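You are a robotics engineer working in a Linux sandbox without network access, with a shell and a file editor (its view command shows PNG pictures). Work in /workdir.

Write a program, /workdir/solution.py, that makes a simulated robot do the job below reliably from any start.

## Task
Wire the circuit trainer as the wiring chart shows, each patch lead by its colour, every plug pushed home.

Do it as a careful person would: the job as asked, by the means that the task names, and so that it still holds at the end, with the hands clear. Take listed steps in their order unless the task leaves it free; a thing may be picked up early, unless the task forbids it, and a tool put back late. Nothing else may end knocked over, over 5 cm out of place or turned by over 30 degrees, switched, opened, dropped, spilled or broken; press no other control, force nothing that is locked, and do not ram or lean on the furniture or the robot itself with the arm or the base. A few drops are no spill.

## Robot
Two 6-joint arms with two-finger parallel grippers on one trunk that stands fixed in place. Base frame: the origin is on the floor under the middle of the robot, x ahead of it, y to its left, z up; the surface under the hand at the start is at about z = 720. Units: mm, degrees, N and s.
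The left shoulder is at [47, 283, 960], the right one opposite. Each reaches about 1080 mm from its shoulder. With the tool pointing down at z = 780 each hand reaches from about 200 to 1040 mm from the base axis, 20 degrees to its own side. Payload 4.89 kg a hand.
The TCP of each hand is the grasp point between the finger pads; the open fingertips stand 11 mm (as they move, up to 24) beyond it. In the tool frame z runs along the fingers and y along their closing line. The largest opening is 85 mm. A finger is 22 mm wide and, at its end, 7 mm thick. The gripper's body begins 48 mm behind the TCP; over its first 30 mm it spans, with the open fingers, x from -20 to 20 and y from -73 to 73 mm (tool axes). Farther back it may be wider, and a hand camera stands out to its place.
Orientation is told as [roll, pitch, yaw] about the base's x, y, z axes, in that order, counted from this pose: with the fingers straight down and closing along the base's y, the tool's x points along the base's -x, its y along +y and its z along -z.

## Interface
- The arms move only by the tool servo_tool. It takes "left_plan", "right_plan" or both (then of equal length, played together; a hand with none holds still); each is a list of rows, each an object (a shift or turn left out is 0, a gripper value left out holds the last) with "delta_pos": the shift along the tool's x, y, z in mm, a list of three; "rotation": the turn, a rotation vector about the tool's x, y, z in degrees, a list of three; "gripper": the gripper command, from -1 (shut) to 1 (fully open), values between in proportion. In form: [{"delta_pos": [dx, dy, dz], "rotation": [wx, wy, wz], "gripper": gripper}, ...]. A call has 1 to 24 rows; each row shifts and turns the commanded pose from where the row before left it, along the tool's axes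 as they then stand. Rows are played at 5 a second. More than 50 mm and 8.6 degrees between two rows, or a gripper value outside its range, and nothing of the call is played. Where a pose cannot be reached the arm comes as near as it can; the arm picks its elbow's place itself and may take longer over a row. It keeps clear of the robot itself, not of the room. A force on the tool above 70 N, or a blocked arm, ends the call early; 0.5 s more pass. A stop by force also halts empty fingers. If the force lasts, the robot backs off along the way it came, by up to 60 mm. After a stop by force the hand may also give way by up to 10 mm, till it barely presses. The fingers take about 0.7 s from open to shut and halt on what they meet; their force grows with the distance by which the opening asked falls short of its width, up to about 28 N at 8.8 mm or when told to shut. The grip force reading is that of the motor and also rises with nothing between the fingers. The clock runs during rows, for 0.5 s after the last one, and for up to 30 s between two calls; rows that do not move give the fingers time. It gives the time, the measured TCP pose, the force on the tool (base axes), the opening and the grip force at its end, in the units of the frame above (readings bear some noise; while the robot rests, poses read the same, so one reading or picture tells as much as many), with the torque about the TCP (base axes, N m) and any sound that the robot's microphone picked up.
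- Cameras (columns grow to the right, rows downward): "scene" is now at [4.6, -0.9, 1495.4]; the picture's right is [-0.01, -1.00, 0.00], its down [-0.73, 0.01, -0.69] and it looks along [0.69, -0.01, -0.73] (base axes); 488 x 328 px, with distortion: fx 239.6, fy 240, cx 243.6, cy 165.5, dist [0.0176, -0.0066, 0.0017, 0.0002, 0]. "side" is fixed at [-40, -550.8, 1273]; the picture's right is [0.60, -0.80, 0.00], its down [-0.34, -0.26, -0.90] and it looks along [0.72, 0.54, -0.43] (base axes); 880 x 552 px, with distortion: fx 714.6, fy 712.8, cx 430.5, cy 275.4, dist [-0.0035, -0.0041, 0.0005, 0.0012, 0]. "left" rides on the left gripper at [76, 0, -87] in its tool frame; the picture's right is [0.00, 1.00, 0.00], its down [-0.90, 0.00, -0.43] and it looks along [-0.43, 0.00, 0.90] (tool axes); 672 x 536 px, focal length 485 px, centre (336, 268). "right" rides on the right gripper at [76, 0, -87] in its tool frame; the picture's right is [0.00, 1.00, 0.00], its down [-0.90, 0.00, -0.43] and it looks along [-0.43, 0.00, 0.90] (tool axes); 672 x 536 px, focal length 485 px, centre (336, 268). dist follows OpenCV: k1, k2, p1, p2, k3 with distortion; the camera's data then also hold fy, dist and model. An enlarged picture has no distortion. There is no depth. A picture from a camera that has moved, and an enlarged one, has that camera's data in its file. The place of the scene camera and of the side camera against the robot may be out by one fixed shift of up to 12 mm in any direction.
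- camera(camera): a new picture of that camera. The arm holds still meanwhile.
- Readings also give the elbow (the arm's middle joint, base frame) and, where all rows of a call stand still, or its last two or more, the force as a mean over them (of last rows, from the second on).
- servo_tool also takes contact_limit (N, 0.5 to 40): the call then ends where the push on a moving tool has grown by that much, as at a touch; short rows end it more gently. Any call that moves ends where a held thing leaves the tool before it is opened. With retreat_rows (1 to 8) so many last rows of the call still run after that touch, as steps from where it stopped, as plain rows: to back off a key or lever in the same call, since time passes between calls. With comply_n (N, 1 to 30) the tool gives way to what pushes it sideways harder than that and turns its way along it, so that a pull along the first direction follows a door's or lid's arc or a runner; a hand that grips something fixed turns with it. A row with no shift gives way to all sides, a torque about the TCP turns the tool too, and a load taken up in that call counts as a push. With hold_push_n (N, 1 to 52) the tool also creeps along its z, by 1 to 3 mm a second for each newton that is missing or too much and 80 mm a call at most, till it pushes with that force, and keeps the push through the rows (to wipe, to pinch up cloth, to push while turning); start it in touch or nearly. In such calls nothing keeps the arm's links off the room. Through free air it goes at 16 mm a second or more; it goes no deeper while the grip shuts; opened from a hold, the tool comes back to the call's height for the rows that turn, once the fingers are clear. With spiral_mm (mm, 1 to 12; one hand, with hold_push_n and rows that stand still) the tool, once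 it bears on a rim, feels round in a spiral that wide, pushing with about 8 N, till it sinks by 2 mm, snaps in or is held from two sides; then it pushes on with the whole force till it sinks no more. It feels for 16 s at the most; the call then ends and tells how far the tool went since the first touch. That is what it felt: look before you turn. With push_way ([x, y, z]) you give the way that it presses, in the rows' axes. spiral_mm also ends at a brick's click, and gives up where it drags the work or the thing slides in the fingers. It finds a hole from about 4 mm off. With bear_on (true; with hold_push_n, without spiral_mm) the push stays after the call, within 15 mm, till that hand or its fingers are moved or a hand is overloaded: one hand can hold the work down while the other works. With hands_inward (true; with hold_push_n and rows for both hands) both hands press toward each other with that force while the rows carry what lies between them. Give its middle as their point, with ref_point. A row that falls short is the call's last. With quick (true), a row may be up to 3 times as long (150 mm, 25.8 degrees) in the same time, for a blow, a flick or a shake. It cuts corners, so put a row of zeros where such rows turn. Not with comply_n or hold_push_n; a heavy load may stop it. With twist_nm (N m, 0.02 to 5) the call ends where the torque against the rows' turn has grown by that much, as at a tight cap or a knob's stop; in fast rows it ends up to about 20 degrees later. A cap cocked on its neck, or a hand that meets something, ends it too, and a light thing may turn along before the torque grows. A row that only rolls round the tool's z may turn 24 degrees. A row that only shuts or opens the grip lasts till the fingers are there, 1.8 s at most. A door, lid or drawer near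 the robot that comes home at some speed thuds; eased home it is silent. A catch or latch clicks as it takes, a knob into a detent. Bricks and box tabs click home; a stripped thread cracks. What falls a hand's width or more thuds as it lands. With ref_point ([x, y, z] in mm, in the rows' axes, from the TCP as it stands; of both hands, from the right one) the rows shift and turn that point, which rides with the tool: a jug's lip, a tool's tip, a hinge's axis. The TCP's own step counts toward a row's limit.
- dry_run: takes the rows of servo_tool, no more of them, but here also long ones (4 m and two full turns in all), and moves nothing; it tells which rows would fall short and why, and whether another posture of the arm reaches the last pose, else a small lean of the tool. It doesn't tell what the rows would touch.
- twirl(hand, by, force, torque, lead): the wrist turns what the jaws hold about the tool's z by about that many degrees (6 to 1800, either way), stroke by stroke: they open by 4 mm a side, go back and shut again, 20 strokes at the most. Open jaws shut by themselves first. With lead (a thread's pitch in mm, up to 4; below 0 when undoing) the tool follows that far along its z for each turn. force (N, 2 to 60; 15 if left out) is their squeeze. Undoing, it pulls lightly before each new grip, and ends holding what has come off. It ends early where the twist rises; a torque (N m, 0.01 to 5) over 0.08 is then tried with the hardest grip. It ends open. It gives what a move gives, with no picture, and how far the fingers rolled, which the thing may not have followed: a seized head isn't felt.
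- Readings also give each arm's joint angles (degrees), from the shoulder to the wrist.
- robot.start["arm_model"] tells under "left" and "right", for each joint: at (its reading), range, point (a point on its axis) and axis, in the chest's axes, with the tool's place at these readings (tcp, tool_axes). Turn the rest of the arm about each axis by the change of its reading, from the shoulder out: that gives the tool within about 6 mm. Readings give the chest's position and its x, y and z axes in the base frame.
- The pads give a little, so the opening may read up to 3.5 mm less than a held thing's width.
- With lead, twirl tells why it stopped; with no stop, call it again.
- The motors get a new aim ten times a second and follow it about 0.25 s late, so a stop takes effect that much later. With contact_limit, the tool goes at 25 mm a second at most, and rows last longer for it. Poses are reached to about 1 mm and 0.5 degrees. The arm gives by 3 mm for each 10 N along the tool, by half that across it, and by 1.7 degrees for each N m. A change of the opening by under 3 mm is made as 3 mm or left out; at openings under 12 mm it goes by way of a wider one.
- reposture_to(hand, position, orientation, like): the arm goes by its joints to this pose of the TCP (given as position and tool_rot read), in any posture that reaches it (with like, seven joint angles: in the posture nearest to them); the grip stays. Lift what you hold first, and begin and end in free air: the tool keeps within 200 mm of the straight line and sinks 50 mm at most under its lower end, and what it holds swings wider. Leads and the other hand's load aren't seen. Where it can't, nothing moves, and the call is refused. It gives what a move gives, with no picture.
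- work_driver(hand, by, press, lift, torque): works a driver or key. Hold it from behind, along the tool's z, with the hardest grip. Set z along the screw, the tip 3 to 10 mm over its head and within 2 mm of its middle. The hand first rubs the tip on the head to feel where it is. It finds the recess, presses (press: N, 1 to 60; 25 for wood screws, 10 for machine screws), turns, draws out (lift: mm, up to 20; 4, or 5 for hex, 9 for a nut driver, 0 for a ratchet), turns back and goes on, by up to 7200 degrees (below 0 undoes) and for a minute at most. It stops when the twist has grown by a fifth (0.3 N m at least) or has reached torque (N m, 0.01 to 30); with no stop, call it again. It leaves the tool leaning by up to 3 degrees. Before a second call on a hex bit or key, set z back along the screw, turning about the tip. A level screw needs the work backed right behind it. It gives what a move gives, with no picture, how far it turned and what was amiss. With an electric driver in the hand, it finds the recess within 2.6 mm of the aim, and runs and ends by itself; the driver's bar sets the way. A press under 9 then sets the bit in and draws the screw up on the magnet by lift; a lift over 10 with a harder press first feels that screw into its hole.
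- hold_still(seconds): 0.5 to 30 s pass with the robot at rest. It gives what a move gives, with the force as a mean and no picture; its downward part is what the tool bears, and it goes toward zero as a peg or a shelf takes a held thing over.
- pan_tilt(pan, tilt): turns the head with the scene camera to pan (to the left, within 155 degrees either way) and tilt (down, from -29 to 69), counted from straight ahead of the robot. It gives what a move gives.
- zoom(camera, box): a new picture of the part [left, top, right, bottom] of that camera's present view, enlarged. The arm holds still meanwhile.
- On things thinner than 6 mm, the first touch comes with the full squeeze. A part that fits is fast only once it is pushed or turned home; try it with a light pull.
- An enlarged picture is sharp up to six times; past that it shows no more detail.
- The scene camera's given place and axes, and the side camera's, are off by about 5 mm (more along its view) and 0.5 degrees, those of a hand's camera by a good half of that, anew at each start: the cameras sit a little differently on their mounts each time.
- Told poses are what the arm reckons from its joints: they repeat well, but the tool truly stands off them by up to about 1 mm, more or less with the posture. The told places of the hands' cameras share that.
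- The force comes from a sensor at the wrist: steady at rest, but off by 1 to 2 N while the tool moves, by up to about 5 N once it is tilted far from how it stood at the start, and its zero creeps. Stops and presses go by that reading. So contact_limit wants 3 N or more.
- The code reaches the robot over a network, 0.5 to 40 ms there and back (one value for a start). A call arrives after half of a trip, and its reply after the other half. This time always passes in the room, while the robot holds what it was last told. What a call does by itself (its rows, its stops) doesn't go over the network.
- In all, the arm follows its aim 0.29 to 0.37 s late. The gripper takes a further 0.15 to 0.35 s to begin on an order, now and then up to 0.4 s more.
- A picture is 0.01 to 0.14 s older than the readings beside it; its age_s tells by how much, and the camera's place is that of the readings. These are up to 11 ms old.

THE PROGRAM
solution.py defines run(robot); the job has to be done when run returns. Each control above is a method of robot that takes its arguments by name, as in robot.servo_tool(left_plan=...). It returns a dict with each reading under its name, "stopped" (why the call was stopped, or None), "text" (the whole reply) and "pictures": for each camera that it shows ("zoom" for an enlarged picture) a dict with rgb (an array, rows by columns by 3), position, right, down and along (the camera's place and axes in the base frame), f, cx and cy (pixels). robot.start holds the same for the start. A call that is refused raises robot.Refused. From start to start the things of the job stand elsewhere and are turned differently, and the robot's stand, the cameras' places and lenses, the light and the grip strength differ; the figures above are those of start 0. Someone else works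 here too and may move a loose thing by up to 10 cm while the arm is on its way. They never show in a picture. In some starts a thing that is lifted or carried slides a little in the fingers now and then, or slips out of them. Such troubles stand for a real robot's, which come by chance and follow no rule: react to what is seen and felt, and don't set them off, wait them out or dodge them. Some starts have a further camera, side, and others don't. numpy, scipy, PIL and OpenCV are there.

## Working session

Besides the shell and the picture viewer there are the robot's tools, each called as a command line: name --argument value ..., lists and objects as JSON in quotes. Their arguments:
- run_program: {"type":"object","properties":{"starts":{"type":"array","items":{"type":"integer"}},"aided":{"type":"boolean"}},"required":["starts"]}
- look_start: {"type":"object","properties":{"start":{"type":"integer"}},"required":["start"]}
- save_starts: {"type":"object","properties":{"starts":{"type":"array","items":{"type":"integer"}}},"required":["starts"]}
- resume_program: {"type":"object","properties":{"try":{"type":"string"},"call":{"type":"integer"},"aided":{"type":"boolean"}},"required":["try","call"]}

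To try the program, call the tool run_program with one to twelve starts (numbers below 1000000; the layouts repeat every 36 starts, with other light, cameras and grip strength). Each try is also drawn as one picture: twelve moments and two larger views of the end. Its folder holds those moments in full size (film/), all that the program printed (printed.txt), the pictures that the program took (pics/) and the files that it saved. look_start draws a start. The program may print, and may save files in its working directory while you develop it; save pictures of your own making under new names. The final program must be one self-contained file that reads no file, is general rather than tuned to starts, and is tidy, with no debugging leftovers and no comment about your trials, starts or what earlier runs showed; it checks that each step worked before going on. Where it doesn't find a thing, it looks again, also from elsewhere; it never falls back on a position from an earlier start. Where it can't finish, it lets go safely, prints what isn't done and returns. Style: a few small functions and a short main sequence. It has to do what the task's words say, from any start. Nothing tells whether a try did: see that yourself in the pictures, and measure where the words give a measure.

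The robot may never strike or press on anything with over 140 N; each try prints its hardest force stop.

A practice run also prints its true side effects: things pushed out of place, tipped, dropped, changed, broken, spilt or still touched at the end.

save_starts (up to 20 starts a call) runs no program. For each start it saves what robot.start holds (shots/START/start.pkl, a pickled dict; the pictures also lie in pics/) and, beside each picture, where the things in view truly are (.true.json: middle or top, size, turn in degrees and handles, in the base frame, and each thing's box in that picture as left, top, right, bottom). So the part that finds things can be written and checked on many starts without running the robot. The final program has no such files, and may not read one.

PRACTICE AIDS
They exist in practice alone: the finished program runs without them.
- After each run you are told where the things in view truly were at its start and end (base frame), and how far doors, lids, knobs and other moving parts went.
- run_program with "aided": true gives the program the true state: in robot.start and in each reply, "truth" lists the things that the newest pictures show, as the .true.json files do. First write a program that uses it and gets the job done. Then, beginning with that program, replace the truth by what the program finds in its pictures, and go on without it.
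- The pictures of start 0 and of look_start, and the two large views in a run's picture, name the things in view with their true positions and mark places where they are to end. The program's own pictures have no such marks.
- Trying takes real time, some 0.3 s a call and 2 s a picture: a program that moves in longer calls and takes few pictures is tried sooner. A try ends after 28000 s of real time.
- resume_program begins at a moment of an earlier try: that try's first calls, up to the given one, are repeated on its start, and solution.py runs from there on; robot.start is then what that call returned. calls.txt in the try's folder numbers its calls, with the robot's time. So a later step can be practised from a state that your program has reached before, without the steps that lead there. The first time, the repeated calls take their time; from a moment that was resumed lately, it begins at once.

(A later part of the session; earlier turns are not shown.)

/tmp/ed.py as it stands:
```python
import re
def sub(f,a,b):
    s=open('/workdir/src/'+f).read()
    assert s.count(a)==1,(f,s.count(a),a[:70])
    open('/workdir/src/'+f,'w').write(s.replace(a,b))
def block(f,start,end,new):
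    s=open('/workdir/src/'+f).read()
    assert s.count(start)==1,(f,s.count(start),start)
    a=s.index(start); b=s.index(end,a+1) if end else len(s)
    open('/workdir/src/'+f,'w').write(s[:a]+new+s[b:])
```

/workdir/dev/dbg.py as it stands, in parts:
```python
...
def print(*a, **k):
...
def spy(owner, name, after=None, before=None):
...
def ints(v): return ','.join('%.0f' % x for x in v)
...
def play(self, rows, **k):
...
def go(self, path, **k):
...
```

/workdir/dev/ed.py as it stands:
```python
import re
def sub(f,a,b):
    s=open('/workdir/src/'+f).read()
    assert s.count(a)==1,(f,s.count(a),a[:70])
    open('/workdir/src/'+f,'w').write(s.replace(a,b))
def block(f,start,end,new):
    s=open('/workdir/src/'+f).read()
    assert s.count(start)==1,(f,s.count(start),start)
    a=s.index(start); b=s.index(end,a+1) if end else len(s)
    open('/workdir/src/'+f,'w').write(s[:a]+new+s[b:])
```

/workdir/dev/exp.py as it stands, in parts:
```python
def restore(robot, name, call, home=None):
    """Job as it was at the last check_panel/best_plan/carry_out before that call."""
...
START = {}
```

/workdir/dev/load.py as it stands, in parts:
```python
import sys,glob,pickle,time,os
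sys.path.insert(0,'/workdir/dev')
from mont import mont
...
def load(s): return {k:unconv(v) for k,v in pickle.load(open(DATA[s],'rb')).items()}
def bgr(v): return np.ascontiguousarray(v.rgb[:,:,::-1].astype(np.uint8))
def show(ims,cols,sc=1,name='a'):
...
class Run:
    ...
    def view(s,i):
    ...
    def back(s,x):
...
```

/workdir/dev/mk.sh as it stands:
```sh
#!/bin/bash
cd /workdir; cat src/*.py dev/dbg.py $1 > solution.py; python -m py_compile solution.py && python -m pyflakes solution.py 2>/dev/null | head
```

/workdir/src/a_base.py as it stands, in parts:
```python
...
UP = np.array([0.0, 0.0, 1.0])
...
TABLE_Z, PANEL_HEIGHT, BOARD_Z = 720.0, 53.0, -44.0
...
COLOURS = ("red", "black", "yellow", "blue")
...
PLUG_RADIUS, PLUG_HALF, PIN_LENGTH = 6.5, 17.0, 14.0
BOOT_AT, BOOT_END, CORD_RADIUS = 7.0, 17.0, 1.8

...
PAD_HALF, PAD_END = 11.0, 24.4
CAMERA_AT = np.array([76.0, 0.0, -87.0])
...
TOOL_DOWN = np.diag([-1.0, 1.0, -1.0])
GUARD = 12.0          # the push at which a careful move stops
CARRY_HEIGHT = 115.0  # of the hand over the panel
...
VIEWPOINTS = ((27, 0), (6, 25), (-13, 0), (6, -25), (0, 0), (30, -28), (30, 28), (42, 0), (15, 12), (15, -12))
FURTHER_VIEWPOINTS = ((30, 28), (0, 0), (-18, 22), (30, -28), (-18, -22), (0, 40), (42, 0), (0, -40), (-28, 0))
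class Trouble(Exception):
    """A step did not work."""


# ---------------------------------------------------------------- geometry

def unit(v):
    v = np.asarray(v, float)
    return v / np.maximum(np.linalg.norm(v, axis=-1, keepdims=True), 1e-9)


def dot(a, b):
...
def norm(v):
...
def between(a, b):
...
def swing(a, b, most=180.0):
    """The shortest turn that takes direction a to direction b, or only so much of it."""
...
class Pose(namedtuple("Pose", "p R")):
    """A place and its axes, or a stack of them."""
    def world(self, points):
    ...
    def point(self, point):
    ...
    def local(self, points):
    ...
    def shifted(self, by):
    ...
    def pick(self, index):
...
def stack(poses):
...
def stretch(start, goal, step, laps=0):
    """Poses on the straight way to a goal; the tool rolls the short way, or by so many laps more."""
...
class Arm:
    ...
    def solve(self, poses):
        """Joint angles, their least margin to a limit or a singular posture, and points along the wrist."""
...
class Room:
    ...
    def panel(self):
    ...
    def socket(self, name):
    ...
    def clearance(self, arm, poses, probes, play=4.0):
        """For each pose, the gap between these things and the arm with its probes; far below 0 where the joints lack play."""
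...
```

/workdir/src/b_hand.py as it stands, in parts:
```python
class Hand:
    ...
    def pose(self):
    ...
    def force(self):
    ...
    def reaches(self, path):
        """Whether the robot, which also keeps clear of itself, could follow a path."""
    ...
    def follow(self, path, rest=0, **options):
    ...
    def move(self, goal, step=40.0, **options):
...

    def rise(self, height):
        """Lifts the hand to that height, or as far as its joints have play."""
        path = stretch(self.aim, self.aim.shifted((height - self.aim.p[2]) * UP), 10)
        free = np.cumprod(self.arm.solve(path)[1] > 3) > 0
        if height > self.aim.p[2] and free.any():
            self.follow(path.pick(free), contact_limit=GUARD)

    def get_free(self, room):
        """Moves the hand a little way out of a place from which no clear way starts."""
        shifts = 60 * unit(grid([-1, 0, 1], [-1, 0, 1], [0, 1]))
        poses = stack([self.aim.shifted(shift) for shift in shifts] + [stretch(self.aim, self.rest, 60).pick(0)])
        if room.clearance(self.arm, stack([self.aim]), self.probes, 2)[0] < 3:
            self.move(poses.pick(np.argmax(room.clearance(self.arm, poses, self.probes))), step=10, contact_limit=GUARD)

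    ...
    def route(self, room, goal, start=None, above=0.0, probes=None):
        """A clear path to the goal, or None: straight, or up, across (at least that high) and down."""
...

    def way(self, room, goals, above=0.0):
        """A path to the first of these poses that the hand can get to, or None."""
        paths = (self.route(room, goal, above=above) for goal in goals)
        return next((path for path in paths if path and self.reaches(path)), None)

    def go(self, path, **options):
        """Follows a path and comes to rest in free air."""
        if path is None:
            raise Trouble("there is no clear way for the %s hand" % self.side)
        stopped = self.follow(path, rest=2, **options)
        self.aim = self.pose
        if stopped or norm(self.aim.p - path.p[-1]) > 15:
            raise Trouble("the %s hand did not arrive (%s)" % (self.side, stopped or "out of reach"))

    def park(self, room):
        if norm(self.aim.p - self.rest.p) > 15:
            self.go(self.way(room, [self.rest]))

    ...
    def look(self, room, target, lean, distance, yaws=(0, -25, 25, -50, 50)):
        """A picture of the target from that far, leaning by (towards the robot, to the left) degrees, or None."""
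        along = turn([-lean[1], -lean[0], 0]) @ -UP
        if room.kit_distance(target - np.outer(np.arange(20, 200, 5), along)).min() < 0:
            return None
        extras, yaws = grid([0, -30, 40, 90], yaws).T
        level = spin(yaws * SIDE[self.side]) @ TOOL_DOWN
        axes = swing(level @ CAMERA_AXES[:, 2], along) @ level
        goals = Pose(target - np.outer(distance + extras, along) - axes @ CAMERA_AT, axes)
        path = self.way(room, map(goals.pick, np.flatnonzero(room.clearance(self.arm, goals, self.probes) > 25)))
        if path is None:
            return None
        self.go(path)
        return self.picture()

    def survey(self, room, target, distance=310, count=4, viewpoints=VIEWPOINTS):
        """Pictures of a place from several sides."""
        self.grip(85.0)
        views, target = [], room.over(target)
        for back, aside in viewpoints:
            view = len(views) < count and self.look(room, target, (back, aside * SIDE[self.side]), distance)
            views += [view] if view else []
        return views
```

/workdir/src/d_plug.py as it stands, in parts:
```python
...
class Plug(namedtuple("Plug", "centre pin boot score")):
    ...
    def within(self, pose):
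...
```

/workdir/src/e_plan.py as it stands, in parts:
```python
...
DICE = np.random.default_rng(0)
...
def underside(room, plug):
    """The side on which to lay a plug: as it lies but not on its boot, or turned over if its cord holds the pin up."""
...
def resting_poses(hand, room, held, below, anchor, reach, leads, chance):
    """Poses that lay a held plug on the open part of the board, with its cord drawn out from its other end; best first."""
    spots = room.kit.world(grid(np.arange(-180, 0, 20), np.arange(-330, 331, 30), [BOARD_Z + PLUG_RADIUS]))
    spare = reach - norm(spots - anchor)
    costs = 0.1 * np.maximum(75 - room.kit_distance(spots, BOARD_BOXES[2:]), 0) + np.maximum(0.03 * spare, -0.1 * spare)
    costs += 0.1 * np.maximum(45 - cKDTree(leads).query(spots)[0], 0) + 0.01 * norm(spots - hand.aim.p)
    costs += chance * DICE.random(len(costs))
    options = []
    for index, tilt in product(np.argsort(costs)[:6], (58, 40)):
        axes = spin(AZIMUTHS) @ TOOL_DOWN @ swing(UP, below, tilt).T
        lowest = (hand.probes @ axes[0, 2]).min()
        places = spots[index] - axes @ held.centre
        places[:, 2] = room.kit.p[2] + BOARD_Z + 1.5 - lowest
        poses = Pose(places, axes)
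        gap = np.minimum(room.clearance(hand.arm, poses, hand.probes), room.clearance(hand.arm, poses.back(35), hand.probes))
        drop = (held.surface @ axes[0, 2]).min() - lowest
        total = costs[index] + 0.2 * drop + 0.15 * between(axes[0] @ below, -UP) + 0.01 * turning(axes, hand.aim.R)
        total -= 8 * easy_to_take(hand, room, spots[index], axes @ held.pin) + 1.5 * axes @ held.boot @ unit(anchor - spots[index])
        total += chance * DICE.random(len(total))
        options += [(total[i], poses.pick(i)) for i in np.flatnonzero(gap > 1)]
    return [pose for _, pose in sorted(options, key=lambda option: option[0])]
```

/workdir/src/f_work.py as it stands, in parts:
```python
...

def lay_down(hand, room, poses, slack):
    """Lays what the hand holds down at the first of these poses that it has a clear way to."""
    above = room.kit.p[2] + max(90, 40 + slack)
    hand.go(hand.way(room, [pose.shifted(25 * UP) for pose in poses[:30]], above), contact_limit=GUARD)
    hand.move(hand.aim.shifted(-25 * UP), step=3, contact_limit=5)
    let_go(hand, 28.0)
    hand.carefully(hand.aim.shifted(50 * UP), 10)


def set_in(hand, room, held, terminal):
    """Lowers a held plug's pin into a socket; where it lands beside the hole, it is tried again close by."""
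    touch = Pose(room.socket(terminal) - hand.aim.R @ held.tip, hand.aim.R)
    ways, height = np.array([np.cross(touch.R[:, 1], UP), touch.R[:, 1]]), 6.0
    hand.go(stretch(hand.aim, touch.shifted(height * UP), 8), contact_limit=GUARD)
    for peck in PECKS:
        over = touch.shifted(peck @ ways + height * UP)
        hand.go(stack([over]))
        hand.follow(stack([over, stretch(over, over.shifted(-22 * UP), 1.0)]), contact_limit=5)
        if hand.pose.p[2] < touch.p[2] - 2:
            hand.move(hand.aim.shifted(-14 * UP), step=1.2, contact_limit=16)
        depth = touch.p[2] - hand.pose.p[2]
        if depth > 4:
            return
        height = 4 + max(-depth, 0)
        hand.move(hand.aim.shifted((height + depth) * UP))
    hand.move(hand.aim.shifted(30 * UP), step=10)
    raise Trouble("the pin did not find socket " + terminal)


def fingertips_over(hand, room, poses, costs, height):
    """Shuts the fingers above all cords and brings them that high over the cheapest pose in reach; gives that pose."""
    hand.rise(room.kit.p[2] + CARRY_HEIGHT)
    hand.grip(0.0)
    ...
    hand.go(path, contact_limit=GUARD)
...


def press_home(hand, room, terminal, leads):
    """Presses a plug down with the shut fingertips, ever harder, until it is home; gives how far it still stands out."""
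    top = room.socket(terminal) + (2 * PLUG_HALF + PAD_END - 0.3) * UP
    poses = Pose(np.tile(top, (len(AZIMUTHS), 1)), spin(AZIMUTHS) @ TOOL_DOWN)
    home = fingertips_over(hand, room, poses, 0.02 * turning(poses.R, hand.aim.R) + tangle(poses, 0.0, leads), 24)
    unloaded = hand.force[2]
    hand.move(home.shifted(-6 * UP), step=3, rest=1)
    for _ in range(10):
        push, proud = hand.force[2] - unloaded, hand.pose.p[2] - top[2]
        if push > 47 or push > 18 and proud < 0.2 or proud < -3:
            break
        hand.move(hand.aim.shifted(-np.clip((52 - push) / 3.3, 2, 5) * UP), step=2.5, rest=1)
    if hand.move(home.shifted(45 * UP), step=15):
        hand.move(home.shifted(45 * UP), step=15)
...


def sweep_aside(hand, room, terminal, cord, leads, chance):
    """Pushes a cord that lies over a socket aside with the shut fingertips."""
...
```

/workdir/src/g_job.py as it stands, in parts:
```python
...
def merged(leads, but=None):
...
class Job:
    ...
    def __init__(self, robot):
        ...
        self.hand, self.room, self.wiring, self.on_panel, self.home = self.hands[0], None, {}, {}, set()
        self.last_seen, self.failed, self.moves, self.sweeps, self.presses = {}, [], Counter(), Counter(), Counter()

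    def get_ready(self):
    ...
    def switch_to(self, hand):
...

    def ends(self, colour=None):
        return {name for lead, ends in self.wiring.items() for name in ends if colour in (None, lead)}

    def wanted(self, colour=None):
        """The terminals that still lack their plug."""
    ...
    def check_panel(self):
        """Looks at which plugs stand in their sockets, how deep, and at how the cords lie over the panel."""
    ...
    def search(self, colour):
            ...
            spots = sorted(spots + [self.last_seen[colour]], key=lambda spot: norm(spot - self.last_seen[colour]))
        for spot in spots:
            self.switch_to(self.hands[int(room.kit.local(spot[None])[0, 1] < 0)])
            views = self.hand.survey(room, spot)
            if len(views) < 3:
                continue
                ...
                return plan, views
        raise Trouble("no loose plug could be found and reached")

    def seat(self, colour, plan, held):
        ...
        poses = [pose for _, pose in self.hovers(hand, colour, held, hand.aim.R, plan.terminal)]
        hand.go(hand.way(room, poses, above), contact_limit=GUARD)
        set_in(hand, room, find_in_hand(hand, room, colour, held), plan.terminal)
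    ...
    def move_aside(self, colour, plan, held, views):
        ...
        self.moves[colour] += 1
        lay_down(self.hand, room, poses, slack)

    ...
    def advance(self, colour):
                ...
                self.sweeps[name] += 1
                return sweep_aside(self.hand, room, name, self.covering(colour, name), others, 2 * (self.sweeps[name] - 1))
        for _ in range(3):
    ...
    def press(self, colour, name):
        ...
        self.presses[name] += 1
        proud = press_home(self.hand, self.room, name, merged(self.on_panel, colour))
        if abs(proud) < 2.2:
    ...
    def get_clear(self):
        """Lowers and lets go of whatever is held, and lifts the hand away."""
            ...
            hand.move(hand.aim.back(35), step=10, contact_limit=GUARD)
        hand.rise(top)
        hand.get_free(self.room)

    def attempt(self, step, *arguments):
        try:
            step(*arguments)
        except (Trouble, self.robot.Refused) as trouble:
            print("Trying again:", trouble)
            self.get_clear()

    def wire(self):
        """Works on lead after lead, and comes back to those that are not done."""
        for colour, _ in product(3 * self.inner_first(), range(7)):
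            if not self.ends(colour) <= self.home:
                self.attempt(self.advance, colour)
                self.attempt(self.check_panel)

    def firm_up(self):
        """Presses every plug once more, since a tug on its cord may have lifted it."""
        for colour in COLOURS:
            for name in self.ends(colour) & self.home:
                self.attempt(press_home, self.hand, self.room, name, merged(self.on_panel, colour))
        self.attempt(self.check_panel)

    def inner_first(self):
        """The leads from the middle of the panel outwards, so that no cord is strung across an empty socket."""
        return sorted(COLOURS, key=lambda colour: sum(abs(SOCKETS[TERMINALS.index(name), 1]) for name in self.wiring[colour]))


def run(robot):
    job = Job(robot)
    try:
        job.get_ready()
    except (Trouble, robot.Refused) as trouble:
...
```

resume_program --try "020_start56" --call 723

```text
start 56: the program ran to its end; ended at 1164 s after 8 calls; force stops 0; side effects: none; picture: runs/021_start56/film.png
truly, at the start (base frame, mm): red patch lead middle [641.0, 331.0, 741.0]; red patch plug middle [673.0, 385.0, 757.0], turned -90.0 degrees; red patch plug middle [701.0, 324.0, 735.0], turned 5.0 degrees; black patch lead middle [656.0, 244.0, 740.0]; black patch plug middle [736.0, 303.0, 726.0], turned -6.0 degrees; black patch plug middle [757.0, 181.0, 726.0], turned -14.0 degrees; yellow patch lead middle [711.0, -127.0, 783.0]; yellow patch plug middle [737.0, -138.0, 726.0], turned -1.0 degrees; yellow patch plug middle [717.0, -189.0, 735.0], turned 25.0 degrees; blue patch lead middle [650.0, -261.0, 738.0]; blue patch plug middle [703.0, -222.0, 735.0], turned 2.0 degrees; blue patch plug middle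 [653.0, -314.0, 735.0], turned 90.0 degrees; circuit trainer middle [618.0, 50.0, 778.0], turned -90.0 degrees; trainer kit board middle [563.0, 50.0, 733.0], turned -90.0 degrees; wiring chart middle [881.0, 109.0, 853.0], turned -90.0 degrees
truly, at the end (base frame, mm): red patch lead middle [597.0, 161.0, 805.0]; red patch plug middle [600.0, 175.0, 783.0], turned -140.0 degrees; red patch plug middle [600.0, 105.0, 783.0], turned 167.0 degrees; black patch lead middle [586.0, 20.0, 785.0]; black patch plug middle [600.0, -10.0, 783.0], turned -131.0 degrees; black patch plug middle [556.0, 105.0, 783.0], turned -82.0 degrees; yellow patch lead middle [521.0, -56.0, 754.0]; yellow patch plug middle [601.0, -75.0, 783.0], turned -159.0 degrees; yellow patch plug middle [556.0, -10.0, 783.0], turned -114.0 degrees; blue patch lead middle [650.0, -261.0, 738.0]; blue patch plug middle [703.0, -221.0, 736.0], turned 2.0 degrees; blue patch plug middle [653.0, -314.0, 736.0], turned 90.0 degrees; circuit trainer middle [618.0, 50.0, 778.0], turned -90.0 degrees; trainer kit board middle [563.0, 50.0, 733.0], turned -90.0 degrees; wiring chart middle [881.0, 109.0, 853.0], turned -90.0 degrees
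y axis [-0.5   0.87  0.  ]
a F [-3.8 -3.2 23.4] T [-0.08, 0.15, 0.02] p [0.5 1.1 5. ] aim [ 0.  0. -6.] tilt [ 0.1 -0.1] False
down F [-3.4 -2.8 21.7] T [-0.1, 0.22, 0.01] p [0.1 1.  1. ] aim [ 0.   0.  -9.5] tilt [-0.  -0.1] True
down F [-5.  -3.6 28.4] T [-0.1, 0.21, 0.0] p [0.1 0.9 0.5] aim [  0.   0. -13.] tilt [-0.  -0.1] False
side F [-6.3 -2.5 35.2] T [-0.12, 0.3, 0.02] p [0.  0.7 0.3] aim [ -0.6  -0.4 -16. ] tilt [0. 0.] False
```

```bash
cd /workdir && cat > dev/exp1.py <<'EOF'
def body(robot):
    job, plan = restore(robot, '020_start56', 727)
    hand, room = job.hand, job.room; START.update(hand.robot.start)
    top = room.socket('A1') + (2 * PLUG_HALF + PAD_END - 0.3) * UP
    f0 = np.array([0.4, 0.6, 0.1])
    def rep(tag): builtins.print(tag, 'F', (hand.force - f0).round(1), 'T', hand.reply[hand.side + '_torque'], 'p', (hand.pose.p - top).round(1), 'snap' in hand.reply['text'])
    builtins.print('y axis', hand.pose.R[:, 1]); rep('0')
    for k in range(6):
        f = hand.force - f0
        hand.move(hand.aim.shifted(0.2 * f * [1, 1, 0]), step=2.5, rest=1); rep('side %s' % (0.2 * f[:2]).round(1))
        if hand.pose.p[2] - top[2] < 1: break
    hand.move(hand.aim.shifted(45 * UP), step=15)
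EOF
dev/mk.sh "dev/exp.py dev/exp1.py"
```

```text
(no output)
```

resume_program --try "020_start56" --call 727

```text
start 56: the program ran to its end; ended at 1161 s after 2 calls; force stops 0; side effects: none; picture: runs/022_start56/film.png
truly, at the start (base frame, mm): red patch lead middle [641.0, 331.0, 741.0]; red patch plug middle [673.0, 385.0, 757.0], turned -90.0 degrees; red patch plug middle [701.0, 324.0, 735.0], turned 5.0 degrees; black patch lead middle [656.0, 244.0, 740.0]; black patch plug middle [736.0, 303.0, 726.0], turned -6.0 degrees; black patch plug middle [757.0, 181.0, 726.0], turned -14.0 degrees; yellow patch lead middle [711.0, -127.0, 783.0]; yellow patch plug middle [737.0, -138.0, 726.0], turned -1.0 degrees; yellow patch plug middle [717.0, -189.0, 735.0], turned 25.0 degrees; blue patch lead middle [650.0, -261.0, 738.0]; blue patch plug middle [703.0, -222.0, 735.0], turned 2.0 degrees; blue patch plug middle [653.0, -314.0, 735.0], turned 90.0 degrees; circuit trainer middle [618.0, 50.0, 778.0], turned -90.0 degrees; trainer kit board middle [563.0, 50.0, 733.0], turned -90.0 degrees; wiring chart middle [881.0, 109.0, 853.0], turned -90.0 degrees
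truly, at the end (base frame, mm): red patch lead middle [597.0, 161.0, 805.0]; red patch plug middle [600.0, 175.0, 783.0], turned -140.0 degrees; red patch plug middle [600.0, 105.0, 783.0], turned 167.0 degrees; black patch lead middle [586.0, 20.0, 785.0]; black patch plug middle [600.0, -10.0, 783.0], turned -131.0 degrees; black patch plug middle [556.0, 105.0, 783.0], turned -82.0 degrees; yellow patch lead middle [521.0, -56.0, 754.0]; yellow patch plug middle [601.0, -75.0, 783.0], turned -159.0 degrees; yellow patch plug middle [556.0, -10.0, 783.0], turned -114.0 degrees; blue patch lead middle [650.0, -261.0, 738.0]; blue patch plug middle [703.0, -221.0, 736.0], turned 2.0 degrees; blue patch plug middle [653.0, -314.0, 736.0], turned 90.0 degrees; circuit trainer middle [618.0, 50.0, 778.0], turned -90.0 degrees; trainer kit board middle [563.0, 50.0, 733.0], turned -90.0 degrees; wiring chart middle [881.0, 109.0, 853.0], turned -90.0 degrees
y axis [-0.5   0.86  0.  ]
0 F [-7.3 -3.3 37.9] T [-0.06, 0.22, 0.01] p [1.1 0.9 5.5] False
side [-1.5 -0.7] F [-3.2 -2.7 27.2] T [-0.13, 0.18, 0.02] p [-0.6  0.4  0.3] True
```

```bash
cd /workdir && cat > /tmp/e2.py <<'EOF'
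import sys; sys.path.insert(0,'/workdir/dev')
from ed import *
block('f_work.py','''    unloaded = hand.force[2]''','''    if hand.move(home.shifted(45''','''    unloaded = hand.force
    hand.move(home.shifted(-6 * UP), step=3, rest=1)
    for _ in range(10):
        push, aside, proud = (hand.force - unloaded)[2], (hand.force - unloaded) * (1 - UP), hand.pose.p[2] - top[2]
        if push > 47 and norm(aside) < 3 or push > 18 and proud < 0.2 or proud < -3:
            break
        hand.move(hand.aim.shifted(0.2 * aside - np.clip((52 - push) / 3.3, 0, 4) * UP), step=2.5, rest=1)
''')
sub('f_work.py','''    """Presses a plug down with the shut fingertips, ever harder, until it is home; gives how far it still stands out."""''','''    """Presses a plug down with the shut fingertips, ever harder, until it is home; gives how far it still stands out.

    The hand gives way to any push from the side, which would jam the pin.
    """''')
EOF
python /tmp/e2.py; cat > dev/exp1.py <<'EOF'
def body(robot):
    job, plan = restore(robot, '020_start52', 199)
    hand, room = job.hand, job.room; START.update(hand.robot.start)
    held = plan.plug.within(plan.grasp.pose); hand.load = held.surface
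    poses = resting_poses(hand, room, held, underside(room, plan.plug) @ plan.grasp.pose.R, plan.anchor, 200, merged(job.on_panel, 'black'), 0)
    path = hand.way(room, [p.shifted(25 * UP) for p in poses[:30]], room.kit.p[2] + 90)
    builtins.print(room.kit.local(path.p).round())
    f0 = hand.force
    for i in range(len(path.p)):
        fine = stretch(hand.aim, path.pick(i), 12)
        for k in range(len(fine.p)):
            hand.follow(fine.pick(slice(k, k + 1)))
            builtins.print(ints(room.kit.local(hand.pose.p[None])[0]), ints(hand.force - f0), end=' | ')
            if norm(hand.force - f0) > 16 or hand.width < 0.6: return
EOF
dev/mk.sh "dev/exp.py dev/exp1.py"
```

```text
(no output)
```

resume_program --try "020_start52" --call 199

```text
start 52: the program ran to its end; ended at 326 s after 43 calls; force stops 0; side effects: wr black lead is still touched; picture: runs/023_start52/film.png
truly, at the start (base frame, mm): red patch lead middle [631.0, 405.0, 737.0]; red patch plug middle [730.0, 426.0, 757.0], turned -91.0 degrees; red patch plug middle [729.0, 381.0, 757.0], turned -91.0 degrees; black patch lead middle [703.0, 295.0, 751.0]; black patch plug middle [668.0, 352.0, 735.0], turned -12.0 degrees; black patch plug middle [751.0, 317.0, 735.0], turned -177.0 degrees; yellow patch lead middle [699.0, -151.0, 745.0]; yellow patch plug middle [718.0, -104.0, 757.0], turned -91.0 degrees; yellow patch plug middle [750.0, -131.0, 735.0], turned -21.0 degrees; blue patch lead middle [726.0, -165.0, 753.0]; blue patch plug middle [743.0, -185.0, 735.0], turned 171.0 degrees; blue patch plug middle [701.0, -286.0, 737.0], turned -180.0 degrees; circuit trainer middle [667.0, 92.0, 778.0], turned -91.0 degrees; trainer kit board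 middle [612.0, 93.0, 733.0], turned -91.0 degrees
truly, at the end (base frame, mm): red patch lead middle [631.0, 405.0, 737.0]; red patch plug middle [730.0, 426.0, 757.0], turned -91.0 degrees; red patch plug middle [729.0, 381.0, 757.0], turned -91.0 degrees; black patch lead middle [637.0, 125.0, 796.0]; black patch plug middle [634.0, 37.0, 783.0], turned 124.0 degrees; black patch plug middle [497.0, 145.0, 761.0], turned -167.0 degrees; yellow patch lead middle [699.0, -151.0, 744.0]; yellow patch plug middle [718.0, -104.0, 757.0], turned -91.0 degrees; yellow patch plug middle [750.0, -131.0, 736.0], turned -20.0 degrees; blue patch lead middle [726.0, -165.0, 753.0]; blue patch plug middle [743.0, -185.0, 736.0], turned 171.0 degrees; blue patch plug middle [701.0, -286.0, 736.0], turned -178.0 degrees; trainer kit board middle [612.0, 93.0, 733.0], turned -91.0 degrees; circuit trainer middle [644.0, 99.0, 778.0], turned -83.0 degrees; wiring chart middle [938.0, 190.0, 853.0], turned -96.0 degrees
[[ 108.  187.   60.]
 [ 108.  187.   90.]
 [  71.  165.   90.]
 [  34.  142.   90.]
 [  -3.  120.   90.]
 [ -40.   98.   90.]
 [ -76.   76.   90.]
 [-113.   54.   90.]
 [-150.   31.   90.]
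 [-150.   31.   54.]
 [-150.   31.   18.]]
108,187,39 -0,-0,0 | 108,187,50 -0,-0,0 | 108,187,59 -0,-0,0 | 108,187,70 0,-0,0 | 107,187,80 0,-1,0 | 108,187,90 -0,-1,-0 | 98,181,90 -0,0,0 | 89,177,90 0,-0,0 | 80,171,90 0,0,0 | 71,165,90 -0,-0,0 | 62,160,90 0,-0,-0 | 52,154,90 0,-0,0 | 43,149,91 -0,-0,0 | 34,143,91 -0,-0,1 | 25,137,90 -0,-0,0 | 15,132,90 0,-0,0 | 6,127,90 -0,-0,1 | -3,121,91 -1,-0,0 | -12,115,90 -0,0,1 | -22,110,91 -0,-0,1 | -31,104,91 -0,-0,1 | -40,99,90 -0,-0,0 | -50,93,90 0,0,0 | -59,88,90 -0,-0,1 | -68,82,90 0,-0,1 | -77,77,91 1,-0,1 | -85,71,91 0,-0,1 | -95,65,90 1,0,0 | -104,60,91 2,0,-0 | -113,55,91 3,0,0 | -120,50,90 9,0,-1 | -130,44,91 2,0,-0 | -139,39,91 8,2,-0 | -148,33,90 7,2,-0 | -149,33,82 5,1,0 | -150,33,73 3,1,1 | -150,33,64 3,1,1 | -150,33,55 2,0,1 | -150,33,46 4,1,1 | -149,33,37 5,2,2 | -149,33,29 6,2,2 | -148,33,20 7,2,3 |
```

```bash
cd /workdir && cat > /tmp/e3.py <<'EOF'
import sys; sys.path.insert(0,'/workdir/dev')
from ed import *
block('b_hand.py','    def rise(','    def get_free(','''    def rise(self, room, height, limit=GUARD):
        """Lifts the hand to that height, or as far as the arm has room and its joints have play."""
        path = stretch(self.aim, self.aim.shifted((height - self.aim.p[2]) * UP), 10)
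        free = np.cumprod(room.clearance(self.arm, path, CAMERA_AT[None], 3) > 0) > 0
        if height > self.aim.p[2] and free.any():
            self.follow(path.pick(free), contact_limit=limit)

''')
sub('b_hand.py','''    def park(self, room):''','''    def tow(self, path, pull):
        """Follows a path in short pieces, so that a slight pull is told from what tilting does to the force reading."""
        for piece in [path.pick(slice(first, first + 4)) for first in range(0, len(path.p), 4)] if path else [None]:
            self.go(piece, contact_limit=pull + (0.11 * between(piece.R[-1, 2], self.aim.R[2]) if piece else 0))

    def park(self, room):''')
sub('g_job.py',"hand.rise(top)","hand.rise(self.room, top)")
sub('f_work.py',"hand.rise(room.kit.p[2] + CARRY_HEIGHT)","hand.rise(room, room.kit.p[2] + CARRY_HEIGHT)")
sub('a_base.py',"BOOT_AT, BOOT_END, CORD_RADIUS = 7.0, 17.0, 1.8","BOOT_AT, BOOT_END, CORD_LENGTH = 7.0, 17.0, 350.0")
block('f_work.py','def lay_down(','    hand.move(hand.aim.shifted(-25','''def unhook(hand, room, anchor):
    """Frees a cord that has caught on the trainer's devices, by drawing it up from behind them."""
    middle = room.panel.local(np.array([anchor, hand.aim.p]))[:, 1].mean()
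    places = room.panel.world([[x, middle, z] for x in (105, 70, 35) for z in (170, 130)])
    hand.tow(hand.way(room, [Pose(place, axes) for place in places for axes in (hand.aim.R, TOOL_DOWN)]), 8)
    spread = norm((hand.aim.p - anchor)[:2])
    hand.rise(room, anchor[2] + np.sqrt(max((CORD_LENGTH - 30) ** 2 - spread ** 2, 0)), 4)


def carry(hand, room, poses, above, anchor):
    """Carries what is held to the first of these poses that the hand has a clear way to, without dragging the trainer."""
    try:
        hand.tow(hand.way(room, poses, above), 4.5)
    except Trouble:
        if not hand.holds:
            raise
        unhook(hand, room, anchor)
        hand.tow(hand.way(room, poses), 8)


def lay_down(hand, room, poses, slack, anchor):
    """Lays what the hand holds down at one of these poses."""
    carry(hand, room, [pose.shifted(25 * UP) for pose in poses[:30]], room.kit.p[2] + max(90, 40 + slack), anchor)
''')
sub('g_job.py',"hand.go(hand.way(room, poses, above), contact_limit=GUARD)","carry(hand, room, poses, above, plan.anchor)")
sub('g_job.py',"lay_down(self.hand, room, poses, slack)","lay_down(self.hand, room, poses, slack, plan.anchor)")
sub('f_work.py',"if depth > 4:","if depth > 5.5:")
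EOF
python /tmp/e3.py; grep -n CORD_RADIUS src/*.py; grep -h -B3 -A5 "held thing left" runs/019_start4[38]/dbg.txt | cut -c1-130; grep -h "set in" runs/019*/dbg.txt runs/020*/dbg.txt | sed 's/.*depth //; s/ boot.*//' | sort -n | tr '\n' ' '
cat >> dev/dbg.py <<'EOF'
spy(G, 'unhook', before=lambda e, hand, room, anchor: print('  UNHOOK at', ints(room.kit.local(hand.pose.p[None])[0]), 'F', ints(hand.force), 'anchor', ints(room.kit.local(anchor[None])[0])),
    after=lambda e, r, hand, room, anchor: print('    drawn to', ints(room.kit.local(hand.pose.p[None])[0]), 'F', ints(hand.force)))
EOF
cat > dev/exp1.py <<'EOF'
def body(robot):
    job, plan = restore(robot, '020_start52', 199)
    hand, room = job.hand, job.room; START.update(hand.robot.start)
    held = plan.plug.within(plan.grasp.pose); hand.load = held.surface
    poses = resting_poses(hand, room, held, underside(room, plan.plug) @ plan.grasp.pose.R, plan.anchor, 200, merged(job.on_panel, 'black'), 0)
    lay_down(hand, room, poses, 21, plan.anchor)
    job.check_panel()
EOF
dev/mk.sh "dev/exp.py dev/exp1.py"
```

```text
 699.1 #444       force [-0.6 -0.9 22. ] z 4.3 w 0.0
 700.4 #445       heard : snap
 700.4 #445       force [-2.8 -2.9 24.1] z 0.0 w 0.0
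 702.0 #446   STOP stopped in row 4 (right hand): the held thing left the tool; the commanded pose is now the measured 
 715.0 #459       stand L fill 1.00 s0.84 [-0.7 -1.  -0.8]
 715.0 #459       stand 95 fill 1.00 s0.89 [-0.2 -0.3 -1.5]
 715.0 #459       stand 13 fill 0.75 s0.86 [-0.3  0.3 -1.3]
 715.0 #459       stand 96 fill 1.00 s0.70 [ 0.4 -0.  -1.8]
 715.0 #459       stand A1 fill 1.00 s0.84 [-0.8  0.2 -1.5]
--
 976.5 #604 e183 PLAN r blue -92,-292,-37 -> None lean 90 cost 11.5/1.0 tilt 0
 983.0 #608     look e184 v124 [0.  0.3 0.3] ang 1 s0.87 
 987.9 #610       force [1.2 0.4 0.4] z -75.4 w 12.9
 989.6 #611   STOP stopped in row 5 (right hand): the held thing left the tool; the commanded pose is now the measured 
 989.6 #611 Trying again: the right hand was stopped in row 5 (right hand): the held thing left the tool; the commanded pose is no
1006.4 #626       stand L fill 1.00 s0.81 [-0.3 -1.  -0.9]
1006.4 #626       stand 95 fill 1.00 s0.87 [-0.1 -0.1 -1.8]
1006.4 #626       stand 13 fill 0.72 s0.80 [ 0.2  0.1 -0.9]
1006.4 #626       stand 96 fill 1.00 s0.73 [ 0.6  0.  -2.3]
1006.4 #626       stand A1 fill 0.95 s0.74 [-1.  0. -1.]
--
 447.4 #297 e84 PLAN l red -36,339,-38 -> 95 lean 29 cost 4.0/3.2 tilt 57
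 458.0 #302     look e85 v65 [-0.4 -0.5 -0.2] ang 0 s0.96 
 462.6 #304       force [-0.1  0.6  0.5] z -78.7 w 12.9
 464.8 #305   STOP stopped in row 5 (left hand): the held thing left the tool; the commanded pose is now the measured o
 464.8 #305 Trying again: the left hand was stopped in row 5 (left hand): the held thing left the tool; the commanded pose is now 
 484.5 #320       stand L fill 1.00 s0.86 [-0.2 -0.4 -1.7]
 484.5 #320       stand 13 fill 0.98 s0.84 [ 0.4 -0.2 -0.6]
 484.5 #320       stand 96 fill 1.00 s0.77 [-0.2  0.  -3.1]
 484.5 #320       stand N fill 0.27 s0.53 [ 0.7  1.2 -3.5]
 484.5 #320 e86 PANEL v66 home 13 96 L   
4.6 6.9 7.1 7.2 7.5 7.6 7.8 8.0 8.1 8.1 8.4 8.5 8.6 8.6 8.6 8.7 8.7 8.7 8.7 8.7 8.8 8.9 8.9 8.9 9.0 9.1 9.1 9.1 9.1 9.2 9.2 9.3 9.3 9.3 9.3 9.4 9.4 9.4 9.4 9.4 9.5 9.5 9.6 9.6 9.6 9.6 9.6 9.6 9.6 9.7 9.7 9.7 9.7 9.7 9.8 9.9 9.9 9.9 9.9 9.9 10.1 10.1 10.2 10.2 10.2 10.2 10.2 10.2 10.3 10.3 10.4 10.4 10.4 10.4 10.5 10.6 10.6 10.6 10.7 10.8 10.8 10.9 10.9 11.1 11.3 11.3 11.7 11.7 11.8 11.9 12.2 12.5 12.5 12.5 12.7 12.7 12.8 12.8 12.8 12.8 12.9 13.0 13.0 13.1 13.1 13.2 13.5 13.5 13.5 13.6 13.6 13.7 13.7 13.8 13.8 13.8 13.9 13.9 13.9 13.9 14.0 14.0 14.1 14.1 14.2 14.2 14.2 14.2 14.2 14.3 14.3 14.3 14.3 14.3 14.3 14.4 14.4 14.5 14.6 14.6 14.6 14.7 14.7 14.8 15.1 15.2 15.6 15.7 15.9 
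```

resume_program --try "020_start52" --call 199

```text
start 52: the program ran to its end; ended at 350 s after 27 calls; force stops 0; side effects: none; picture: runs/024_start52/film.png
truly, at the start (base frame, mm): red patch lead middle [631.0, 405.0, 737.0]; red patch plug middle [730.0, 426.0, 757.0], turned -91.0 degrees; red patch plug middle [729.0, 381.0, 757.0], turned -91.0 degrees; black patch lead middle [703.0, 295.0, 751.0]; black patch plug middle [668.0, 352.0, 735.0], turned -12.0 degrees; black patch plug middle [751.0, 317.0, 735.0], turned -177.0 degrees; yellow patch lead middle [699.0, -151.0, 745.0]; yellow patch plug middle [718.0, -104.0, 757.0], turned -91.0 degrees; yellow patch plug middle [750.0, -131.0, 735.0], turned -21.0 degrees; blue patch lead middle [726.0, -165.0, 753.0]; blue patch plug middle [743.0, -185.0, 735.0], turned 171.0 degrees; blue patch plug middle [701.0, -286.0, 737.0], turned -180.0 degrees; circuit trainer middle [667.0, 92.0, 778.0], turned -91.0 degrees; trainer kit board middle [612.0, 93.0, 733.0], turned -91.0 degrees
truly, at the end (base frame, mm): red patch lead middle [631.0, 405.0, 737.0]; red patch plug middle [730.0, 426.0, 757.0], turned -91.0 degrees; red patch plug middle [729.0, 381.0, 757.0], turned -91.0 degrees; black patch lead middle [635.0, 100.0, 786.0]; black patch plug middle [648.0, 32.0, 783.0], turned 113.0 degrees; black patch plug middle [496.0, 138.0, 736.0], turned 177.0 degrees; yellow patch lead middle [699.0, -151.0, 744.0]; yellow patch plug middle [718.0, -104.0, 757.0], turned -91.0 degrees; yellow patch plug middle [750.0, -131.0, 735.0], turned -20.0 degrees; blue patch lead middle [726.0, -165.0, 753.0]; blue patch plug middle [743.0, -185.0, 736.0], turned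 171.0 degrees; blue patch plug middle [701.0, -286.0, 736.0], turned -178.0 degrees; circuit trainer middle [667.0, 92.0, 778.0], turned -91.0 degrees; trainer kit board middle [612.0, 93.0, 733.0], turned -91.0 degrees; wiring chart middle [938.0, 190.0, 853.0], turned -96.0 degrees
```

```bash
cd /workdir && cat runs/024_start52/dbg.txt | cut -c1-170
```

```text
 302.4 #202     drift [ 0.5 -0.2  1.4]
 303.8 #203   UNHOOK at -118,50,91 F 2,-1,-0 anchor -18,-60,0
 315.8 #206     drawn to 105,-5,170 F -0,-1,0
 332.5 #210   laid at -150,31,-7 tilt 22
 350.1 #226       stand L fill 0.22 s0.43 [-0.9  0.  -1.3]
 350.1 #226       stand 13 fill 1.00 s0.91 [ 0.6 -0.2 -1.8]
 350.1 #226       stand 96 fill 0.39 s0.35 [-0.3 -0.5 -2.8]
 350.1 #226 e2 PANEL v0 home 13    
```

```bash
cd /workdir && ls runs/024_start52 runs/024_start52/film; cat > /tmp/t.py <<'EOF'
exec(open('/workdir/dev/load.py').read())
R=Run('024_start52'); e=[e for e in R.events if e['name']=='unhook'][0]
hand,room,anchor=R.back(e['args'])
for z in (170,180,200,230,260,300):
    P=Pose(room.kit.point([105,-5,z])[None],hand.aim.R[None])
    j,m,sp=hand.arm.solve(P); print(z,j.round(),m.round(),room.clearance(hand.arm,P,CAMERA_AT[None],3))
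show([bgr(R.view(k)) for k in (0,2)],2,0.8)
EOF
python /tmp/t.py
```

```text
runs/024_start52:
calls.txt
dbg.pkl
dbg.txt
film
film.png
pics
printed.txt
solution.py

runs/024_start52/film:
00_284s.png
01_284s.png
02_302s.png
03_302s.png
04_302s.png
05_324s.png
06_324s.png
07_343s.png
08_343s.png
09_343s.png
10_350s.png
11_350s.png
170 [[ 14.  65.  16.  59.  86. -32.]] [1.] [-198.71]
180 [[ 14.  66.  13.  56.  86. -32.]] [-2.] [-202.11]
200 [[ 14.  70.   0.  48.  86. -32.]] [-15.] [-215.]
230 [[ 14.  68.   0.  46.  86. -32.]] [-15.] [-215.]
260 [[ 14.  67.   0.  44.  86. -32.]] [-15.] [-215.]
300 [[ 14.  64.   0.  42.  86. -32.]] [-15.] [-215.]
```

View /workdir/dev/a.png

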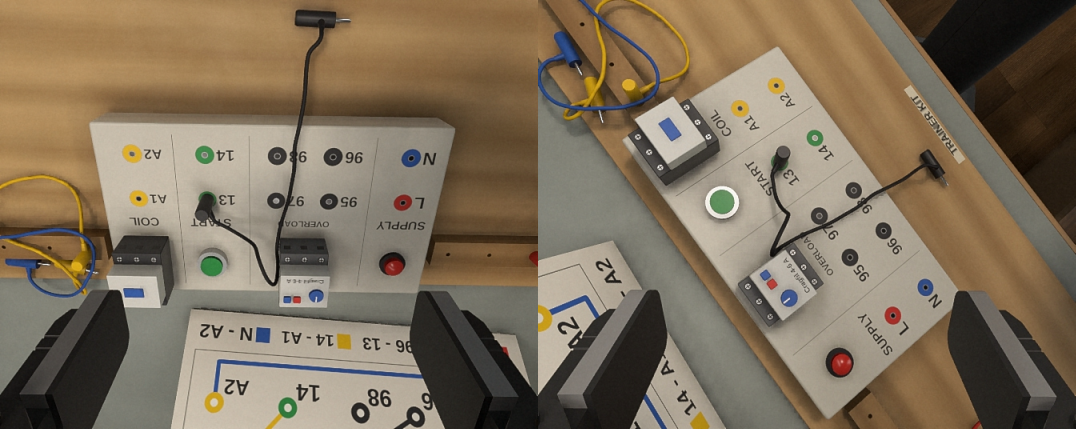

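```bash
cd /workdir && cat > /tmp/e4.py <<'EOF'
import sys; sys.path.insert(0,'/workdir/dev')
from ed import *
sub('f_work.py','''    hand.tow(hand.way(room, [Pose(place, axes) for place in places for axes in (hand.aim.R, TOOL_DOWN)]), 8)
''','''    reaching = swing(hand.aim.R[:, 2], unit([1, 0, -1.2])) @ hand.aim.R
    hand.tow(hand.way(room, [Pose(place, axes) for place in places for axes in (reaching, hand.aim.R, TOOL_DOWN)]), 8)
''')
sub('b_hand.py','''        for piece in [path.pick(slice(first, first + 4)) for first in range(0, len(path.p), 4)] if path else [None]:
            self.go(piece, contact_limit=pull + (0.11 * between(piece.R[-1, 2], self.aim.R[2]) if piece else 0))
''','''        for first in range(0, len(path.p), 4):
            piece = path.pick(slice(first, first + 4))
            self.go(piece, contact_limit=pull + 0.11 * between(piece.R[-1, 2], self.aim.R[2]))
''')
block('b_hand.py','    def way(','        stopped = self.follow(path, rest=2','''    def way(self, room, goals, above=0.0):
        """A path to the first of these poses that the hand can get to."""
        for goal in goals:
            path = self.route(room, goal, above=above)
            if path and self.reaches(path):
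                return path
        raise NoWay("there is no clear way for the %s hand" % self.side)

    def go(self, path, **options):
        """Follows a path and comes to rest in free air."""
''')
sub('b_hand.py','''        path = self.way(room, map(goals.pick, np.flatnonzero(room.clearance(self.arm, goals, self.probes) > 25)))
        if path is None:
            return None
        self.go(path)
''','''        try:
            self.go(self.way(room, map(goals.pick, np.flatnonzero(room.clearance(self.arm, goals, self.probes) > 25))))
        except NoWay:
            return None
''')
sub('a_base.py','''    """A step did not work."""
''','''    """A step did not work."""


class NoWay(Trouble):
    """A hand cannot get to where it is wanted."""


class Lost(Trouble):
    """None of a lead's loose plugs can be found and reached."""
''')
# lay-down spots
sub('e_plan.py',"np.arange(-180, 0, 20), np.arange(-330, 331, 30), [BOARD_Z + PLUG_RADIUS]))","np.arange(-165, 0, 20), np.arange(-330, 331, 30), [BOARD_Z + PLUG_RADIUS]))")
sub('e_plan.py',"    costs += chance * DICE.random(len(costs))\n    options","    costs += 0.03 * np.maximum(-120 - room.kit.local(spots)[:, 0], 0) + chance * DICE.random(len(costs))\n    options")
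# hand choice
sub('g_job.py','''    def ends(self, colour=None):''','''    def hand_for(self, name):
        """The hand to work at a terminal: the one at work, unless that would stretch its arm too far."""
        over = stack([Pose(self.room.socket(name) + CARRY_HEIGHT * UP, TOOL_DOWN)])
        self.switch_to(max(self.hands, key=lambda hand: (min(hand.arm.solve(over)[1][0], 8), hand is self.hand)))
        return self.hand

    def ends(self, colour=None):''')
sub('g_job.py',"return sweep_aside(self.hand, room,","return sweep_aside(self.hand_for(name), room,")
sub('g_job.py',"proud = press_home(self.hand, self.room","proud = press_home(self.hand_for(name), self.room")
block('g_job.py','    def attempt(','    def inner_first(','''    def attempt(self, step, *arguments):
        """Tries a step; gives what went wrong, or None."""
        try:
            step(*arguments)
        except (Trouble, self.robot.Refused) as trouble:
            print("Trying again:", trouble)
            self.get_clear()
            return trouble
        return None

    def wire(self):
        """Works on lead after lead, and comes back to those that are not done."""
        for colour in 3 * self.inner_first():
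            for _ in range(7):
                if self.ends(colour) <= self.home:
                    break
                trouble = self.attempt(self.advance, colour)
                self.attempt(self.check_panel)
                if isinstance(trouble, Lost):
                    break

    def firm_up(self):
        """Presses every plug once more, since a tug on its cord may have lifted it."""
        for colour in COLOURS:
            for name in self.ends(colour) & self.home:
                self.home.remove(name)
                self.attempt(self.press, colour, name)
        self.attempt(self.check_panel)

''')
sub('g_job.py','''        raise Trouble("no loose plug could be found and reached")''','''        self.lost[colour] += 1
        raise Lost("no loose %s plug could be found and reached" % colour)''')
sub('g_job.py','''            views = self.hand.survey(room, spot)
''','''            views = self.hand.survey(room, spot, 310, count, viewpoints)
''')
sub('g_job.py','''        for spot in spots:
            self.switch_to(''','''        count, viewpoints = (6, DICE.permutation(VIEWPOINTS + FURTHER_VIEWPOINTS)) if self.lost[colour] else (4, VIEWPOINTS)
        for spot in spots:
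            self.switch_to(''')
sub('g_job.py','''        self.last_seen, self.failed, self.moves, self.sweeps, self.presses = {}, [], Counter(), Counter(), Counter()
''','''        self.last_seen, self.failed = {}, []
        self.moves, self.lost, self.sweeps, self.presses = Counter(), Counter(), Counter(), Counter()
''')
sub('b_hand.py',"def survey(self, room, target, distance=310, count=4, viewpoints=VIEWPOINTS):","def survey(self, room, target, distance, count=4, viewpoints=VIEWPOINTS):")
EOF
python /tmp/e4.py; grep -n "\.way(" src/*.py | cut -c1-140;  grep -h -B3 "did not close" runs/019*/dbg.txt runs/020_start{49,50,51,53,54,56,57,58,59,60}/dbg.txt | grep "PLAN\|force\|look" | cut -c1-110 | sed 's/^ *//'
```

```text
src/b_hand.py:126:            self.go(self.way(room, [self.rest]))
src/b_hand.py:150:            self.go(self.way(room, map(goals.pick, np.flatnonzero(room.clearance(self.arm, goals, self.probes) > 25))))
src/f_work.py:35:    hand.go(hand.way(room, [grasp.pose.back(50)], room.kit.p[2] + CARRY_HEIGHT))
src/f_work.py:69:    hand.tow(hand.way(room, [Pose(place, axes) for place in places for axes in (reaching, hand.aim.R, TOOL_DOWN)]), 8)
src/f_work.py:77:        hand.tow(hand.way(room, poses, above), 4.5)
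src/f_work.py:82:        hand.tow(hand.way(room, poses), 8)
src/f_work.py:118:    path = hand.way(room, goals, poses.p[0, 2] + height)
277.3 #190 e47 PLAN l black -42,241,-27 -> 13 lean 29 cost 1.9/0.8 tilt 32
289.3 #195     look e48 v44 [-0.5 -0.3  0. ] ang 1 s0.79 
294.4 #197       force [ 0.5 -1.4  3.3] z -65.6 w 0.0
804.1 #529 e156 PLAN r blue 32,-380,-47 -> None slack 10 cost 12.2/4.2 tilt 52
816.7 #534       force [-0.3 -1.3  0.4] z -77.4 w 0.0
848.4 #563 e168 PLAN r blue 31,-380,-46 -> None slack 10 cost 12.3/4.3 tilt 36
859.9 #568       force [-0.3 -1.4  1. ] z -68.7 w 0.0
1232.3 #833 e228 PLAN r blue 48,-379,-45 -> None slack 10 cost 13.4/5.4 tilt 12
1244.4 #838       force [-0.3  0.3 -1.2] z -68.0 w 0.0
827.2 #565 e166 PLAN r yellow 96,-188,-37 -> None slack 10 cost 13.5/5.5 tilt 21
839.8 #570       force [-1.  -0.4  0.4] z -71.1 w 0.0
79.3 #71 e14 PLAN l black 122,194,-43 -> None slack 10 cost 11.8/3.8 tilt 11
93.9 #76       force [-1.2 -0.7  1.2] z -68.8 w 0.0
813.0 #502 e161 PLAN r blue 79,-288,-36 -> None slack 10 cost 12.3/4.3 tilt 43
825.2 #507       force [ 0.  -2.   0.4] z -59.5 w 0.0
856.9 #536 e173 PLAN r blue 79,-288,-37 -> None slack 10 cost 12.3/4.3 tilt 47
868.3 #541       force [ 0.  -1.4  0.7] z -61.4 w 0.0
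900.1 #570 e185 PLAN r blue 79,-288,-36 -> None slack 10 cost 12.3/4.3 tilt 36
912.4 #575       force [-0.4  1.6  0.4] z -58.7 w 0.0
214.9 #148 e39 PLAN l black 95,189,-37 -> None slack 10 cost 13.6/5.6 tilt 34
225.5 #153       force [ 1.2 -1.3 -0.6] z -59.1 w 0.0
75.4 #71 e14 PLAN l black 118,260,-47 -> None slack 45 cost 13.2/5.2 tilt 47
88.8 #76       force [-0.5 -1.   0.8] z -56.5 w 0.0
790.8 #496 e137 PLAN r blue -87,-278,-37 -> A2 lean 29 cost 6.2/5.7 tilt 60
798.6 #500     look e138 v102 [-0.2 -0.1  0.2] ang 2 s0.94 
803.5 #502       force [-1.8 -0.1  2.8] z -77.9 w 0.0
835.4 #531 e150 PLAN r blue -83,-266,-37 -> A2 lean 29 cost 8.3/5.9 tilt 60
844.5 #535     look e151 v111 [-0.3  0.1  0.1] ang 2 s0.92 
849.4 #537       force [-1.5  0.1  1.6] z -78.8 w 0.0
202.4 #147 e38 PLAN l black 121,164,-46 -> None slack 10 cost 13.9/5.9 tilt 11
213.5 #152       force [ 0.5 -0.2  0.5] z -67.3 w 0.0
1176.5 #721 e211 PLAN r blue -107,-217,-37 -> None slack 10 cost 14.3/3.8 tilt 46
1189.5 #726       force [-1.5 -4.3  0.4] z -62.4 w 0.0
```

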